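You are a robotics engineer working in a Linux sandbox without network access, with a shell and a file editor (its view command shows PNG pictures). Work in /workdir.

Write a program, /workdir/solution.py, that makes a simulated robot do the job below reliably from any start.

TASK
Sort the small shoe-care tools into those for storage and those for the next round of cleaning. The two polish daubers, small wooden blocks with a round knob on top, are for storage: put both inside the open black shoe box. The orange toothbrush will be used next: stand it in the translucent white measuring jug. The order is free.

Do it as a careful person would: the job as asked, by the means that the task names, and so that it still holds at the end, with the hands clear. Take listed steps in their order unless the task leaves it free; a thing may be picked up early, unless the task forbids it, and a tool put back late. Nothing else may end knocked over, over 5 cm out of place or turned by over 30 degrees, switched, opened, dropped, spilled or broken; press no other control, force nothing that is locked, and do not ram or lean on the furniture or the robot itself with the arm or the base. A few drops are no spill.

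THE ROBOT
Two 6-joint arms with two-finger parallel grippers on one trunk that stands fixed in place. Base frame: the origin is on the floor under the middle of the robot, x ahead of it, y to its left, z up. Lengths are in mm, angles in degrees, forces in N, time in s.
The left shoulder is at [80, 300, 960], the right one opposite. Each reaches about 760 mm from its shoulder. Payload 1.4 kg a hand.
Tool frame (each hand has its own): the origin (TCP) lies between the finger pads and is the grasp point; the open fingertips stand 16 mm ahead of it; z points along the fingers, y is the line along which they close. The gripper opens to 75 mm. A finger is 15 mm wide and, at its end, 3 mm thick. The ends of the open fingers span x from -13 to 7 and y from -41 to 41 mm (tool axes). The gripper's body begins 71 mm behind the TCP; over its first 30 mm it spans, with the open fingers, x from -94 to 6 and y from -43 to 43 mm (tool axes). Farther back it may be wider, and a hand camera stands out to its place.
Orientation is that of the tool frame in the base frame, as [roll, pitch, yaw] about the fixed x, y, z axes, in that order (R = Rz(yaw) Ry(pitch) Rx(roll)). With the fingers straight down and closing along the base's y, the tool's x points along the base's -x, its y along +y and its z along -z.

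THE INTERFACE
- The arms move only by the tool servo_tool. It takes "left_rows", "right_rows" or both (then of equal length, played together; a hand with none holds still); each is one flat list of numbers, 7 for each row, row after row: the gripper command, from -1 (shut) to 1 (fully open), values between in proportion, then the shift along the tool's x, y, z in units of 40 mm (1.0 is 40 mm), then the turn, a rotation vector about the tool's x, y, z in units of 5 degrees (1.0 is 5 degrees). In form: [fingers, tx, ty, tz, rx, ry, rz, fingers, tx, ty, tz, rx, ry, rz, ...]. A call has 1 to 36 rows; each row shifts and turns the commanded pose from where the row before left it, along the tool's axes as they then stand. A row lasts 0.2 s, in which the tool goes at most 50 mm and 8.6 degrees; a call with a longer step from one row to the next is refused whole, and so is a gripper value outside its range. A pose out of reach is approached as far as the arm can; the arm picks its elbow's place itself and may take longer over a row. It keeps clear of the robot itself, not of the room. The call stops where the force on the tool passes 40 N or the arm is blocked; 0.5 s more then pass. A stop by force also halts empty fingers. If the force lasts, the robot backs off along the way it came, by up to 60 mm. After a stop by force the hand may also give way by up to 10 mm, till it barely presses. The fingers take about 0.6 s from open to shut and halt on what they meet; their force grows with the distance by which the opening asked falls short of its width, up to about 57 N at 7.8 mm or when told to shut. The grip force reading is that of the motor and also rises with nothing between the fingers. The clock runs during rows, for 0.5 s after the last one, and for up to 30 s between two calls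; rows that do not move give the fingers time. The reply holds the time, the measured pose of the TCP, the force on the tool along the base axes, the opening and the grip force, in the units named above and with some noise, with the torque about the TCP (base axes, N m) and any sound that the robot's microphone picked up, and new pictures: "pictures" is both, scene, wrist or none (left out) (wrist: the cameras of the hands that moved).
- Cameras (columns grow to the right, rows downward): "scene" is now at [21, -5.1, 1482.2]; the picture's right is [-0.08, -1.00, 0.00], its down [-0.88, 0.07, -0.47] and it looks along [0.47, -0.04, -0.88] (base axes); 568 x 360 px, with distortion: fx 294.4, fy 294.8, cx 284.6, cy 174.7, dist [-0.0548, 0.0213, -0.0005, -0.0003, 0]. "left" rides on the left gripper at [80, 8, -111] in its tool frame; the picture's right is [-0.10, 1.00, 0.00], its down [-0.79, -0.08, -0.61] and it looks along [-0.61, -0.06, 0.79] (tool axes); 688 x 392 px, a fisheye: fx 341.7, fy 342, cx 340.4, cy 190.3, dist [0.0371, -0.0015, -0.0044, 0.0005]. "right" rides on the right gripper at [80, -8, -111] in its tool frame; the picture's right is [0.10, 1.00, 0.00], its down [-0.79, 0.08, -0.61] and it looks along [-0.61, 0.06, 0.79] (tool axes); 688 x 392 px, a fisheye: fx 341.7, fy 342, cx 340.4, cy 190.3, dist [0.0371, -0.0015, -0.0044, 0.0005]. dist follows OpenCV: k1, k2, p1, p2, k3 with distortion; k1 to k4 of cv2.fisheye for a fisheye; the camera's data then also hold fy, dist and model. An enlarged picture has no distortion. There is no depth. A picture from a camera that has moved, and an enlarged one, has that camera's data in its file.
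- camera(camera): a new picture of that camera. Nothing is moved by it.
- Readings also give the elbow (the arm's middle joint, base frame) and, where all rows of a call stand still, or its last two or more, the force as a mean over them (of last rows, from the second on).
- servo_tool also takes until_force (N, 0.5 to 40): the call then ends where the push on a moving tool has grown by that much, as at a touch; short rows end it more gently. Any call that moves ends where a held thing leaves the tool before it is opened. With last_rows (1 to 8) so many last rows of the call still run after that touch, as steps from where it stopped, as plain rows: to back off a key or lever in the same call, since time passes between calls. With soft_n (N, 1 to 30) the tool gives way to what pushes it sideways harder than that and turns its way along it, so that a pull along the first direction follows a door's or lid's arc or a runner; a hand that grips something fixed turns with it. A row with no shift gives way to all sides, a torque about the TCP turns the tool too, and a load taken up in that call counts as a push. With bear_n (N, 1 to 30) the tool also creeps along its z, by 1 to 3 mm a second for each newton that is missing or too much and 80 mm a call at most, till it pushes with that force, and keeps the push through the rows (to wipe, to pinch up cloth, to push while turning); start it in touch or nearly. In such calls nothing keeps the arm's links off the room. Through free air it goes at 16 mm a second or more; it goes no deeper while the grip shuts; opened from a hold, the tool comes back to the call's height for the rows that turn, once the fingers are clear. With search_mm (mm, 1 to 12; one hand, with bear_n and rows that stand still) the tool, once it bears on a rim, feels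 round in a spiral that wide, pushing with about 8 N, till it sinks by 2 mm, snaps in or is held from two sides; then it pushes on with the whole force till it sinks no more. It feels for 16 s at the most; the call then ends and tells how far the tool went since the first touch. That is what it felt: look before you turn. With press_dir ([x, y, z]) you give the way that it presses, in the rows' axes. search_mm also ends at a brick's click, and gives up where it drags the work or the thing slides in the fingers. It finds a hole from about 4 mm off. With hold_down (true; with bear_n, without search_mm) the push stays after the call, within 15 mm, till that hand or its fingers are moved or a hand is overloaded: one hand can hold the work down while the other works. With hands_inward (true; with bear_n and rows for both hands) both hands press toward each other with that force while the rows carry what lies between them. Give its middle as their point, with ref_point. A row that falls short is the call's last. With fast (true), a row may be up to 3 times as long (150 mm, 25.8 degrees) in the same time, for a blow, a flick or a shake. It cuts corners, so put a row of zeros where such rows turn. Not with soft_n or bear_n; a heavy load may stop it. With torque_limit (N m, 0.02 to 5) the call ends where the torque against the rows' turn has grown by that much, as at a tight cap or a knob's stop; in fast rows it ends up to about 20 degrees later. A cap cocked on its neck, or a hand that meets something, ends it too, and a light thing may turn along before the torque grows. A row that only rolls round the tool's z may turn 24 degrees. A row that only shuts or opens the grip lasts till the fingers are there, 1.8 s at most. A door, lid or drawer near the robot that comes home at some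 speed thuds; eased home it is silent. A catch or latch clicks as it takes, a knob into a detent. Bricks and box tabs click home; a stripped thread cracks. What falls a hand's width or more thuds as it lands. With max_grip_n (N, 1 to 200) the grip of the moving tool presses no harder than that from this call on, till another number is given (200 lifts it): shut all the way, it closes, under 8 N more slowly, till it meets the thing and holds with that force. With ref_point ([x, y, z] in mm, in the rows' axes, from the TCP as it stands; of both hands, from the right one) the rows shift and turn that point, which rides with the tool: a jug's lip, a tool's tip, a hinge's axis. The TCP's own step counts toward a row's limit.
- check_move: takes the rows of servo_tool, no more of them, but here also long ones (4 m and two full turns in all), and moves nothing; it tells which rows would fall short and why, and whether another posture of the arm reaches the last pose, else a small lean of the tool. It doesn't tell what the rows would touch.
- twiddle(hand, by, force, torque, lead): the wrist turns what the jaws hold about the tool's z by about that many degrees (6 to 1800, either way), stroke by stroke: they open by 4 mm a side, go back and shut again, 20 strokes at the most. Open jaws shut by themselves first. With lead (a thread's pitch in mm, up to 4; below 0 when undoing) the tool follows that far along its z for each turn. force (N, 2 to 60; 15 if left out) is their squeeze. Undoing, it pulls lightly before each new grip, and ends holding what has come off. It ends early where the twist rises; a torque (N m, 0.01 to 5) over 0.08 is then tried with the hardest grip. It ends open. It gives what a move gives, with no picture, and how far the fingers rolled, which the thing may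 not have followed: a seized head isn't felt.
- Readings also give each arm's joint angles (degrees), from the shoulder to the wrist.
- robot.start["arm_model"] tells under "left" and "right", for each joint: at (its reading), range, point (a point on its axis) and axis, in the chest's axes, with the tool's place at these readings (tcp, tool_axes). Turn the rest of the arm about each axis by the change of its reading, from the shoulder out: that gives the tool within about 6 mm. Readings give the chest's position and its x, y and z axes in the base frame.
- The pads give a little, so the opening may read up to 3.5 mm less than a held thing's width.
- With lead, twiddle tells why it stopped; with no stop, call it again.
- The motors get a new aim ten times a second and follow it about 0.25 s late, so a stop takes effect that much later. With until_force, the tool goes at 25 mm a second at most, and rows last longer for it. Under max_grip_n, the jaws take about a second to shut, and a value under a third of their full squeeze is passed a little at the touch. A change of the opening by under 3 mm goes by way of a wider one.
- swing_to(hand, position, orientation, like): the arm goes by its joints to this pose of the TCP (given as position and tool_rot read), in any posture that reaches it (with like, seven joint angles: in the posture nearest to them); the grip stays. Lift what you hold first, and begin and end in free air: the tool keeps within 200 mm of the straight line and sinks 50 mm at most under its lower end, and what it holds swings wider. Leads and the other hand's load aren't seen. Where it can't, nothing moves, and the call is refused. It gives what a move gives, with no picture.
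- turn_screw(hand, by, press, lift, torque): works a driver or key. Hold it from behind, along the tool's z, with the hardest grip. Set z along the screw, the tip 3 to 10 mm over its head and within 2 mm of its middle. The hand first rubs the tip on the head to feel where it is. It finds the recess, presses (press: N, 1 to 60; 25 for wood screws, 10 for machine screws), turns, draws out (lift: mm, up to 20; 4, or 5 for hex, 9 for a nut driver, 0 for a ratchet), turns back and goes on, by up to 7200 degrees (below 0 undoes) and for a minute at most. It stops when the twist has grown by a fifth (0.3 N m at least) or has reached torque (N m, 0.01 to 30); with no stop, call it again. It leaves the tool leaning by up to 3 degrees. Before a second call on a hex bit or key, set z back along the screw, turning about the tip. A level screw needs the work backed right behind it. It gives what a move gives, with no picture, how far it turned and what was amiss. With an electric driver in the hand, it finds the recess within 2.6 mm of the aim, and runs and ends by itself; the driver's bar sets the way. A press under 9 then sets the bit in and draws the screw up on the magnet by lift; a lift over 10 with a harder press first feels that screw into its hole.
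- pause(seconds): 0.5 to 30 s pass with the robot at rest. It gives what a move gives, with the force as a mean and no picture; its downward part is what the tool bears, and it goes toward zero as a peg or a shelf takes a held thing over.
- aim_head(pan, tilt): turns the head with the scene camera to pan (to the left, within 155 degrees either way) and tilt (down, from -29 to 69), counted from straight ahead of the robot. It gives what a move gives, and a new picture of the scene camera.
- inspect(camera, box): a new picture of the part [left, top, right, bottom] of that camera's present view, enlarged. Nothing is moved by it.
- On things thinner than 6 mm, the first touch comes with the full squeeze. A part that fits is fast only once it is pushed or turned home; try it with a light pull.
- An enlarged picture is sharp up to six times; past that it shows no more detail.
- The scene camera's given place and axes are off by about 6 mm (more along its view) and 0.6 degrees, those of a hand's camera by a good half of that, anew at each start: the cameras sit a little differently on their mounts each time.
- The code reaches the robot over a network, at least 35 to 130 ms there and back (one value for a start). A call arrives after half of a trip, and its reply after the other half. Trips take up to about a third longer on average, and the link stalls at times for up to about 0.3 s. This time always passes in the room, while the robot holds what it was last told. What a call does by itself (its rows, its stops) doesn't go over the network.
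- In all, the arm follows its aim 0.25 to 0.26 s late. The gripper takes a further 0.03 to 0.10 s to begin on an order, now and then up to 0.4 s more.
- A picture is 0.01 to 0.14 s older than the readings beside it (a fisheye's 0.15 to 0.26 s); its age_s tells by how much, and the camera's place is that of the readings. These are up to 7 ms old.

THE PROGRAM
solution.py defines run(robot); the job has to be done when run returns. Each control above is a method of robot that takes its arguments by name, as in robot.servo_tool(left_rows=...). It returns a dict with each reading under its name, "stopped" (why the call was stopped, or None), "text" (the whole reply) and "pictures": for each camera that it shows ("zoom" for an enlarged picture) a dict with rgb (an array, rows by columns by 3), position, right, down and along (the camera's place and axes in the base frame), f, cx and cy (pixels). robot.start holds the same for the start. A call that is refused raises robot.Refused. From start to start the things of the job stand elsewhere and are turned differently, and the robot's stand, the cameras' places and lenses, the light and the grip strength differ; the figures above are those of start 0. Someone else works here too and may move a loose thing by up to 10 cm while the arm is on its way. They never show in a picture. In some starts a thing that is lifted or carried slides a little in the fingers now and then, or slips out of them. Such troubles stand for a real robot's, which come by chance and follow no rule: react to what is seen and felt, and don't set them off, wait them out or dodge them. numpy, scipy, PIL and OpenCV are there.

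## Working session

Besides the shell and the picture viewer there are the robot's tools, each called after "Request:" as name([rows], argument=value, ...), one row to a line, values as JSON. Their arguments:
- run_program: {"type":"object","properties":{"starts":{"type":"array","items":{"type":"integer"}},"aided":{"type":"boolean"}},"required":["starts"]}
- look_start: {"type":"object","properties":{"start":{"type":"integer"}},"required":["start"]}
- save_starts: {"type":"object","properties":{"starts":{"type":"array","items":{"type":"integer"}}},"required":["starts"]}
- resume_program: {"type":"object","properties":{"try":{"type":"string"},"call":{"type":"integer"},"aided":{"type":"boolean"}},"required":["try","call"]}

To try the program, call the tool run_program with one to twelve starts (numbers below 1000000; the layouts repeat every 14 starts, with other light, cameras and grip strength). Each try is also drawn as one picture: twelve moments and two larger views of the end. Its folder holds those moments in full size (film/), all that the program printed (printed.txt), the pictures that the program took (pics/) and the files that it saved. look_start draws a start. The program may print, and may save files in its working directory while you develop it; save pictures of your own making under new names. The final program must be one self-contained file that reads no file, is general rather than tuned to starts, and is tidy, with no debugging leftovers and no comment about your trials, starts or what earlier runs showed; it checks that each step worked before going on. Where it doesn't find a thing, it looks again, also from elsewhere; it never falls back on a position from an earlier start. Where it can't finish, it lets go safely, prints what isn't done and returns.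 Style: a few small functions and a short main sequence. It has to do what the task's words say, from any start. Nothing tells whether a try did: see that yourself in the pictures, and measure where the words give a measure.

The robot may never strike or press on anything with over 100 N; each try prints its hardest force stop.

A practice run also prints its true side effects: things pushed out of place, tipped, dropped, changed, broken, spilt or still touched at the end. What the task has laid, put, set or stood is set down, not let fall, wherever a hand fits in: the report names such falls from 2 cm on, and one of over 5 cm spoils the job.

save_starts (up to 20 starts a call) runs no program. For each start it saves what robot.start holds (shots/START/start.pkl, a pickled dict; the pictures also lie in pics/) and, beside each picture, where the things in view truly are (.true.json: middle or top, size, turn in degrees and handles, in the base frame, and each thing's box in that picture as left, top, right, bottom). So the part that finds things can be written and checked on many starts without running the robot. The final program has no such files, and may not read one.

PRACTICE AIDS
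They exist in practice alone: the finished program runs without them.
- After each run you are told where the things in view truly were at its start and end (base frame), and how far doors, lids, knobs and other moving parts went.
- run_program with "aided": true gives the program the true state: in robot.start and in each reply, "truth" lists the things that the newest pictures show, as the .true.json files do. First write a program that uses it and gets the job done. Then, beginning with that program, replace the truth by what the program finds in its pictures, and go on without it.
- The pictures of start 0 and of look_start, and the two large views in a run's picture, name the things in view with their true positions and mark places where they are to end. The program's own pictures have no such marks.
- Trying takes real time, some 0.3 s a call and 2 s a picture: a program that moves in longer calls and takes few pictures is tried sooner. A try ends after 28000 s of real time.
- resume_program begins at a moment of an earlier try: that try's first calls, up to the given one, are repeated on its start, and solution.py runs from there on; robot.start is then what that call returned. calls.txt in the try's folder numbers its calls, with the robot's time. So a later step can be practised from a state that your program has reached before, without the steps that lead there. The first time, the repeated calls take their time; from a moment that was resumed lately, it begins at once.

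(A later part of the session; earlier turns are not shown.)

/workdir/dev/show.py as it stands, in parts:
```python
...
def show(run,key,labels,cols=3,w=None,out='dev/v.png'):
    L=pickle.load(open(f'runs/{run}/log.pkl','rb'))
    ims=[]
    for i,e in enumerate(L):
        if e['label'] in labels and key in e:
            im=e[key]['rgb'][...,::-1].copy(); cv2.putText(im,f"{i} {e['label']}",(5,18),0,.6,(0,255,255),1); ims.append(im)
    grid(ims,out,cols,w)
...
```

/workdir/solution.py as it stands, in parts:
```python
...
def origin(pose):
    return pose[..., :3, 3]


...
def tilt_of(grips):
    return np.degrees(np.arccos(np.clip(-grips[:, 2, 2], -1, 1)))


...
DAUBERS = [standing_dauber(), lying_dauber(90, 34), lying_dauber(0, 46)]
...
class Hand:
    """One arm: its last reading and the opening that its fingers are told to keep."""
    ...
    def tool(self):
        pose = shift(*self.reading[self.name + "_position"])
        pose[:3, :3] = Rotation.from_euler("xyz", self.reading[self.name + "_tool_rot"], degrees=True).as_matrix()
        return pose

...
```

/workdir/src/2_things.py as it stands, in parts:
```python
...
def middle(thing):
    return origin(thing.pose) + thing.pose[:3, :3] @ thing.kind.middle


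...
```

```bash
cd /workdir && cat src/5_hand.py src/6_main.py
```

```text
# ---------------------------------------------------------------- moving a hand

CLEAR_HEIGHT = TABLE + 320


class Hand:
    """One arm: its last reading and the opening that its fingers are told to keep."""

    def __init__(self, robot, name):
        self.robot, self.name = robot, name
        self.reading = robot.start
        self.opening = FULL_GAP

    @property
    def tool(self):
        pose = shift(*self.reading[self.name + "_position"])
        pose[:3, :3] = Rotation.from_euler("xyz", self.reading[self.name + "_tool_rot"], degrees=True).as_matrix()
        return pose

    @property
    def gap(self):
        return self.reading[self.name + "_finger_gap"]

    def holds(self, thing):
        return self.opening == 0 and self.gap > thing.kind.width[0]

    def play(self, tools, **options):
        """Send the steps between tool poses as rows; False if the robot stopped on the way."""
        steps = np.linalg.inv(tools[:-1]) @ tools[1:]
        turns = Rotation.from_matrix(steps[:, :3, :3]).as_rotvec(degrees=True)
        rows = np.c_[np.full(len(steps), 2 * self.opening / FULL_GAP - 1), origin(steps) / 40, turns / 5]
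        for first in range(0, len(rows), 36):
            options[self.name + "_rows"] = rows[first:first + 36].ravel().tolist()
            try:
                self.reading = self.robot.servo_tool(**options)
            except self.robot.Refused:
                return False
            if self.reading["stopped"]:
                return False
        return True

    def follow(self, tools, step=32.0, **options):
        """Go by the joints through the tool poses, starting and ending gently."""
        dense = joint_path(self.name, [self.tool] + list(tools), 60)
        steps = np.linalg.inv(dense[:-1]) @ dense[1:]
        length = np.r_[0, np.cumsum(np.maximum(norm(origin(steps)), 5 * angle_of(steps)) + 1e-6)]
        count = int(length[-1] / step) + 2
        speeds = np.minimum(np.minimum(np.arange(count) + 1, count - np.arange(count)), 2)
        picks = np.searchsorted(length, np.cumsum(speeds) / speeds.sum() * length[-1] - 1e-7)
        return self.play(np.array([self.tool, *dense[picks[:-1]], tools[-1]]), **options)

    def settle(self, tool, within=3.0):
        """Make up for the lag of the soft joints; tells whether the hand has got to the pose."""
        for _ in range(3):
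            miss = origin(tool) - origin(self.tool)
            if norm(miss) < within or not self.follow([shift(*(-.25 * miss)) @ tool], step=10):
                break
        return norm(origin(self.tool) - origin(tool)) < within + 9

    def reach(self, tools, step=32.0, within=3.0):
        return self.follow(tools, step) and self.settle(tools[-1], within)

    def rise(self, entry):
        """Go up along the entry vector, but no higher than it takes to be clear of everything."""
        part = min((CLEAR_HEIGHT - self.tool[2, 3]) / entry[2], 1)
        return part < .1 or self.follow(way_up(self.name, self.tool, origin(self.tool), part * entry), step=18)

    def park(self):
        if norm(origin(self.tool) - origin(PARKED[self.name])) > 40:
            self.rise(110 * Z)
            self.follow([PARKED[self.name]])

    def set_fingers(self, opening):
        self.opening = opening
        self.play(np.array([np.eye(4)] * 2))
        self.play(np.array([np.eye(4)] * 3))

    def touch_down(self, tries=2):
        """Sink until the hand or its load bears lightly on something; tells whether it does."""
        for _ in range(tries):
            start = self.tool
            going = self.play(np.array([np.eye(4)] * 21), bear_n=3, press_dir=(-start[2, :3]).tolist())
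            if not going or start[2, 3] - self.tool[2, 3] < 33:
                return True
        return False


# ---------------------------------------------------------------- the survey

WANTED = {"dauber": 2, "toothbrush": 1}
WORKPLACE = np.array([600.0, 30.0, TABLE + 50])
SPOTS = origin(combos(shift([480, 660]), shift(y=np.arange(-450, 451, 180))))


def head_eye(robot, pan=0):
    """Aim the head; gives a function that takes an enlarged view of what is around a centre."""
    frame = View(robot.aim_head(pan=pan, tilt=52)["pictures"]["scene"], WORKPLACE, 150)
    size = np.array(frame.open.shape[::-1])

    def look(centre, radius, things):
        pixel = np.clip(frame.project(centre), 0, size)
        half = size / size[0] * radius * frame.camera["f"] / ((centre - frame.eye) @ frame.axes[2])
        box = np.clip([pixel - half, pixel + half], 0, size).astype(int).ravel().tolist()
        return View(robot.inspect(camera="scene", box=box)["pictures"]["zoom"], centre, radius, things)
    return look


def hand_eye(robot, name):
    """The like for a picture of the hand's camera."""
    picture = robot.camera(camera=name)["pictures"][name]
    return lambda centre, radius, things: View(picture, centre, radius, things)


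def lacking(things, name):
    return WANTED[name] - sum(thing.kind.name == name for thing in things)


def take_in(scene, look, centre):
    """Add to the scene what it lacks so far and this camera shows."""
    view = look(centre, 620, scene.standing)
    if not scene.box:
        box, jug = search(view, [BOX], SPOTS, 130), search(view, [JUG], SPOTS, 130)
        if min(box.score, jug.score) < SEEN:
            return
        scene.box, scene.jug = box, jug
    box, jug, *_ = known = [refine(view, thing, 40) for thing in scene.standing]
    for kinds in ([TOOTHBRUSH], DAUBERS, DAUBERS):
        view.pass_over(known)
        if lacking(scene.tools, kinds[0].name) and (thing := search(view, kinds[:2], SPOTS, 130)).score > SEEN - .1:
            close = look(middle(thing), 150, known + [thing])
            close.pass_over(known)
            thing = search(close, kinds, [middle(thing)], 45)
            if thing.score > SEEN and past_box_wall(box, middle(thing)) > 0:
                scene.loose.append(thing)
                known.append(thing)
    if lacking(scene.tools, "dauber"):
        scene.in_box = max(scene.in_box, daubers_in(view, box, lacking(scene.loose, "dauber")), key=len)
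    if lacking(scene.tools, "toothbrush"):
        scene.in_jug = toothbrush_in(look(middle(jug), 190, known), jug)
    if scene.clutter is None:
        map_table(view, scene)


def hiding_places(scene):
    """Where a thing may be that the head doesn't see: in its home, or behind the box or the jug."""
    homes = [middle(home) for name, home in (("dauber", scene.box), ("toothbrush", scene.jug))
             if lacking(scene.tools, name)]
    behind = [origin(thing.pose) * (X + Y) * (1 + 110 / norm(origin(thing.pose)[:2])) + (TABLE + 40) * Z
              for thing in (scene.box, scene.jug)]
    return homes + behind


def survey(robot, hands, missed):
    """Find everything anew: with the head and, for what that doesn't show, with a hand from above."""
    scene = Scene(missed)
    for hand in hands.values():
        hand.park()
    for pan in (0, 25, -25):
        if not scene.box:
            take_in(scene, head_eye(robot, pan), WORKPLACE + 8 * pan * Y)
    for spot in hiding_places(scene) if scene.box else ():
        if len(scene.tools) < sum(WANTED.values()) and (lookout := plan_lookout(scene, spot)):
            hand, tool = hands[lookout[0]], lookout[1]
            hand.follow(way_across(scene, scene.box, hand.name, hand.tool, tool))
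            take_in(scene, hand_eye(robot, hand.name), spot)
            hand.follow(way_across(scene, scene.box, hand.name, hand.tool, PARKED[hand.name]))
    return scene


# ---------------------------------------------------------------- the steps of a move

def close_in(robot, hand, scene, move):
    """From just short of the grip, correct the thing's pose by the hand's camera; False if it isn't there."""
    thing, planned = move.thing, move.thing.pose
    for _ in range(2):
        view = hand_eye(robot, hand.name)(origin(thing.pose @ move.grip), 90, scene.standing)
        offset, score = sight(view, thing, move.grip)
        if score < .4 or norm(origin(thing.pose) + offset - origin(planned)) > 45:
            return False
        thing.pose = shift(*offset) @ thing.pose
        tool = within_reach(hand.name, thing.pose @ move.grip, origin(thing.pose @ move.grip), spare=2)
        move.grip = np.linalg.inv(thing.pose) @ tool
        if not hand.reach([tool @ shift(z=8 - STANDOFF)], step=10, within=4):
            return False
        if norm(offset) < 12:
            break
    return True


def take(robot, hand, scene, move):
    """Grip the thing and lift it; tells whether it is in the hand."""
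    thing, flat = move.thing, move.thing.kind is TOOTHBRUSH
    way = reach_way(hand.name, thing.pose, move.grip)
    hand.opening = thing.kind.gap if flat else roomy_gap(scene, thing, hand.name, way[0])
    if not (hand.reach(way_across(scene, thing, hand.name, hand.tool, way[-1]), within=8)
            and hand.reach(way[-2:0:-1], step=20, within=4)
            and close_in(robot, hand, scene, move)
            and hand.reach([shift(z=12 if flat else 1) @ thing.pose @ move.grip], step=10)
            and (not flat or hand.touch_down(tries=1))):
        return False
    hand.set_fingers(0)
    least, most = thing.kind.width
    return least < hand.gap < most and hand.follow(lift_way(hand.name, thing.pose, move.grip)[1:], step=20)


def bring(hand, scene, move):
    """Carry the thing to above its goal."""
    above = lift_way(hand.name, move.goal, move.grip, move.entry)[-1]
    return hand.reach(way_across(scene, move.thing, hand.name, hand.tool, above, move.grip), within=5)


def aim(robot, hand, scene, move):
    """See that the box or the jug still stands there, and line the toothbrush up with the jug."""
    view = head_eye(robot)(middle(move.home) + 60 * Z, 320, scene.standing)
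    home = search(view, [move.home.kind], [middle(move.home)], 115)
    if home.score > SEEN and norm(middle(home) - middle(move.home)) > 25:
        return False
    if move.home.kind is JUG:
        held = Thing(TOOTHBRUSH, hand.tool @ np.linalg.inv(move.grip))
        seen = slide(view.narrowed("orange"), held, 45, doubt=.15)
        if seen.score > SEEN:
            move.goal = shift(*.6 * (origin(held.pose) - origin(seen.pose))) @ move.goal
    return True


def lower(hand, move):
    """Lower the thing until it rests on something; tells whether that is at its goal's height."""
    way = lift_way(hand.name, move.goal, move.grip, move.entry)
    hand.reach(way[-2:1:-1] + [shift(z=18) @ way[0]], step=15, within=4)
    return hand.holds(move.thing) and hand.touch_down() and hand.tool[2, 3] < way[0][2, 3] + 30


def put(robot, hand, scene, move):
    """Set the thing down at its goal or, where that fails, back where it was; tells whether at its goal."""
    if bring(hand, scene, move) and (not move.home or aim(robot, hand, scene, move)) and lower(hand, move):
        return True
    if hand.holds(move.thing):
        hand.rise(move.entry)
        move.goal, move.entry = move.thing.pose, LIFT
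        bring(hand, scene, move)
        lower(hand, move)
    return False


def carry_out(robot, hand, scene, move):
    """Make the move and leave with open fingers; where a step fails, its pose is shunned from then on."""
    start, goal = move.thing.pose @ move.grip, move.goal @ move.grip
    if not take(robot, hand, scene, move):
        scene.missed.append(start)
        move.entry = LIFT
        if hand.holds(move.thing):
            hand.touch_down(tries=4)
    elif not put(robot, hand, scene, move):
        scene.missed.append(goal)
    hand.set_fingers(max(roomy_gap(scene, move.thing, hand.name, hand.tool), min(hand.gap + 15, FULL_GAP)))
    hand.rise(move.entry)
    hand.follow(way_across(scene, move.thing, hand.name, hand.tool, PARKED[hand.name]))


def report(scene):
    if not scene.box:
        print("Not done: the shoe box and the measuring jug weren't both found.")
    elif lacking(scene.in_box, "dauber") or lacking(scene.in_jug, "toothbrush"):
        print(f"Not done: {len(scene.in_box)} of 2 daubers seen in the box,",
              f"the toothbrush {'seen' if scene.in_jug else 'not seen'} in the jug,",
              f"{len(scene.loose)} of the tools still on the table.")
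    else:
        print("Done: both daubers are in the box and the toothbrush stands in the jug.")


MOST_MOVES = 14


def run(robot):
    hands, missed = {name: Hand(robot, name) for name in SIDES}, []
    scene = survey(robot, hands, missed)
    for _ in range(MOST_MOVES):
        move = plan_move(scene)
        if not move:
            break
        carry_out(robot, hands[move.hand], scene, move)
        scene = survey(robot, hands, missed)
    report(scene)
```

```bash
cd /workdir && cat > dev/trace.py <<'EOF'


# ---- dev tracing
import time as _time
_T = open("trace.txt", "w")
def _log(*a):
    print(*a, file=_T, flush=True)
def _say(*a):
    print(*a); _log(*a)
def _r(v): return np.round(np.asarray(v, float)).astype(int).tolist()
def _yaw(p): return int(np.degrees(np.arctan2(p[1, 0], p[0, 0])))
def _name(t): return t.kind.name[:3] + ("L" if t.kind in DAUBERS[1:] else "")
def _th(t): return f"{_name(t)}{_r(middle(t)[:2])}/{_yaw(t.pose)}:{t.score:.2f}"
_play = Hand.play
def _p(self, tools, **o):
    ok = _play(self, tools, **o)
    r = self.reading
    _log("  play", self.name, len(tools) - 1, {k: v for k, v in o.items() if k in ("bear_n",)}, "ok" if ok else "STOP " + str(r.get("stopped")), "t", r["time_s"], "at", _r(origin(self.tool)), "gap", self.gap, "F", r[self.name + "_ft_force"])
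    if not ok: print("   stop:", self.name, str(r.get("stopped"))[:60], _r(origin(self.tool)), "gap", self.gap)
    return ok
Hand.play = _p
def _wrap(name, show):
    f = globals()[name]
    def g(*a, **k):
        t = _time.process_time()
        out = f(*a, **k)
        show(out, a, _time.process_time() - t)
        return out
    globals()[name] = g
_first = [True]
def _s(s, a, dt):
    line = ("survey", *(_th(t) for t in s.standing), "inbox", *(_th(t) for t in s.in_box), "injug", len(s.in_jug), "edge", s.edge, f"{dt:.1f}s")
    _log(*line)
    print("S", *(_th(t) for t in s.loose), "B", *(f"{t.score:.2f}" for t in s.in_box), "J", len(s.in_jug))
_wrap("survey", _s)
_wrap("plan_move", lambda m, a, dt: m and _say(" M", m.hand[0], _name(m.thing), "->", m.home.kind.name[-3:] if m.home else _r(origin(m.goal)[:2]), f"Q{m.quality:.0f}", "tilt", _r(tilt_of((m.thing.pose @ m.grip)[None]))[0]))
_wrap("sight", lambda o, a, dt: _say("  sight", _r(o[0]), f"{o[1]:.2f}"))
_wrap("plan_lookout", lambda o, a, dt: _say("  lookout", _r(a[1]), o and (o[0], _r(origin(o[1])))))
_wrap("take", lambda o, a, dt: (_log if o else _say)("  take", o, "gap", a[1].gap))
_wrap("bring", lambda o, a, dt: (_log if o else _say)("  bring", o, "gap", a[0].gap))
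_wrap("aim", lambda o, a, dt: (_log if o else _say)("  aim", o, _r(origin(a[3].goal))))
_wrap("lower", lambda o, a, dt: _say("  lower", bool(o), "dz", _r(a[0].tool[2, 3] - (a[1].goal @ a[1].grip)[2, 3]), "gap", a[0].gap))
EOF
cat > dev/mk.sh <<'EOF'
#!/bin/bash
# usage: mk.sh [extra files]
cd /workdir
python3 - "$@" <<'PY'
import sys, glob
parts = [open(f).read().strip("\n") for f in sorted(glob.glob("src/[1-6]_*.py")) + sys.argv[1:]]
open("solution.py", "w").write("\n\n\n".join(parts) + "\n")
PY
python3 -m py_compile solution.py && wc -l solution.py
EOF
chmod +x dev/mk.sh; dev/mk.sh dev/trace.py
```

```text
1088 solution.py
```

Request:
run_program(starts=[100,101])

```text
start 100: the program ran to its end; ended at 163 s after 84 calls; force stops 0; side effects: none; picture: runs/009_start100/film.png
truly, at the start (base frame, mm): black polish dauber middle [501.0, 69.0, 790.0], turned 166.0 degrees; shoe box middle [593.0, 280.0, 808.0], turned 80.0 degrees; brown polish dauber middle [705.0, -9.0, 790.0], turned -170.0 degrees; toothbrush middle [586.0, -97.0, 758.0], turned 162.0 degrees; measuring jug middle [523.0, -284.0, 822.0], turned 141.0 degrees; wooden shoe brush middle [765.0, -285.0, 767.0], turned -32.0 degrees; front box flap middle [730.0, 535.0, 954.0], turned to 0.1 degrees (shut -245.0, open 0.0); scrubber handle middle [761.0, -121.0, 803.0], turned to 14.9 degrees (shut 0.0, open 80.0); box lid middle [560.0, 670.0, 768.0], turned -90.0 degrees
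truly, at the end (base frame, mm): black polish dauber middle [572.0, 277.0, 794.0], turned 109.0 degrees; shoe box middle [593.0, 280.0, 808.0], turned 80.0 degrees; brown polish dauber middle [625.0, 195.0, 794.0], turned 158.0 degrees; toothbrush middle [541.0, -312.0, 841.0], turned -85.0 degrees; measuring jug middle [523.0, -284.0, 822.0], turned 141.0 degrees; front box flap middle [730.0, 535.0, 954.0], turned to 0.1 degrees (shut -245.0, open 0.0)
truly, parts that move: front box flap turns from -245 (shut) to 0 (open) degrees: 0.1 at the start, 0.1 to 0.1 on the way, 0.1 at the end; scrubber handle turns from 0 (shut) to 80 (open) degrees: 14.9 at the start, 14.9 to 14.9 on the way, 14.9 at the end; right box flap turns from -255 (shut) to 0 (open) degrees: 0.1 at the start, 0.1 to 0.1 on the way, 0.1 at the end
S too[591, -106]/161:0.95 dau[708, -16]/8:0.93 dau[502, 62]/168:0.92 B J 0
 M l dau -> box Q25 tilt 30
  sight [3, 10, -4] 0.74
  lower True dz 1 gap 23.5
S too[591, -106]/161:0.95 dau[708, -16]/8:0.94 B 0.82 J 0
 M l dau -> box Q14 tilt 63
  sight [6, -2, 8] 0.93
  lower True dz -2 gap 22.8
S too[591, -106]/161:0.95 B 0.83 0.75 J 0
 M r too -> jug Q15 tilt 48
  sight [2, 9, -2] 0.76
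  lower True dz -9 gap 6.8
S B 0.83 0.77 J 1
Done: both daubers are in the box and the toothbrush stands in the jug.

start 101: the program ran to its end; ended at 235 s after 125 calls; force stops 0; side effects: none; picture: runs/009_start101/film.png
truly, at the start (base frame, mm): black polish dauber middle [560.0, 116.0, 790.0], turned -59.0 degrees; shoe box middle [565.0, 282.0, 808.0], turned -1.0 degrees; brown polish dauber middle [664.0, 122.0, 790.0], turned -35.0 degrees; toothbrush middle [615.0, -18.0, 758.0], turned 1.0 degrees; measuring jug middle [482.0, -236.0, 822.0], turned 126.0 degrees; wooden shoe brush middle [715.0, -235.0, 767.0], turned -32.0 degrees; scrubber handle middle [711.0, -71.0, 803.0], turned to 14.9 degrees (shut 0.0, open 80.0); front box flap middle [680.0, 585.0, 954.0], turned to 0.1 degrees (shut -245.0, open 0.0); white scrubber middle [778.0, -105.0, 778.0], turned -27.0 degrees; scrubber pad middle [771.0, -101.0, 759.0]; box lid middle [510.0, 720.0, 768.0], turned -90.0 degrees
truly, at the end (base frame, mm): black polish dauber middle [503.0, 280.0, 794.0], turned -91.0 degrees; shoe box middle [565.0, 282.0, 808.0], turned -1.0 degrees; brown polish dauber middle [633.0, 274.0, 794.0], turned -47.0 degrees; toothbrush middle [512.0, -258.0, 842.0], turned -7.0 degrees; measuring jug middle [482.0, -236.0, 822.0], turned 126.0 degrees; front box flap middle [680.0, 585.0, 954.0], turned to 0.1 degrees (shut -245.0, open 0.0)
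truly, parts that move: scrubber handle turns from 0 (shut) to 80 (open) degrees: 14.9 at the start, 14.9 to 14.9 on the way, 14.9 at the end; front box flap turns from -245 (shut) to 0 (open) degrees: 0.1 at the start, 0.1 to 0.1 on the way, 0.1 at the end; right box flap turns from -255 (shut) to 0 (open) degrees: 0.1 at the start, 0.1 to 0.1 on the way, 0.1 at the end
S too[629, -27]/0:0.91 dau[573, 110]/121:0.88 dau[678, 116]/145:0.94 B J 0
 M l dau -> box Q23 tilt 57
  sight [-3, 6, -6] 0.85
  lower True dz -4 gap 23.6
S too[629, -27]/0:0.90 dau[573, 110]/121:0.94 B 0.82 J 0
 M l dau -> box Q24 tilt 33
  sight [-5, 8, -10] 0.87
  sight [2, -1, 2] 0.87
  lower True dz -5 gap 23.2
S too[629, -27]/0:0.91 B 0.79 0.80 J 0
 M r too -> [539, -131] Q17 tilt 28
  sight [0, 22, 2] 0.84
  sight [0, -2, 0] 0.92
  lower True dz 1 gap 13.9
S too[474, -93]/129:0.93 B 0.84 0.80 J 0
 M r too -> jug Q25 tilt 24
  sight [-11, 24, -3] 0.90
  sight [-2, 0, 0] 0.91
  lower True dz 8 gap 7.8
S B 0.85 0.84 J 1
Done: both daubers are in the box and the toothbrush stands in the jug.
```

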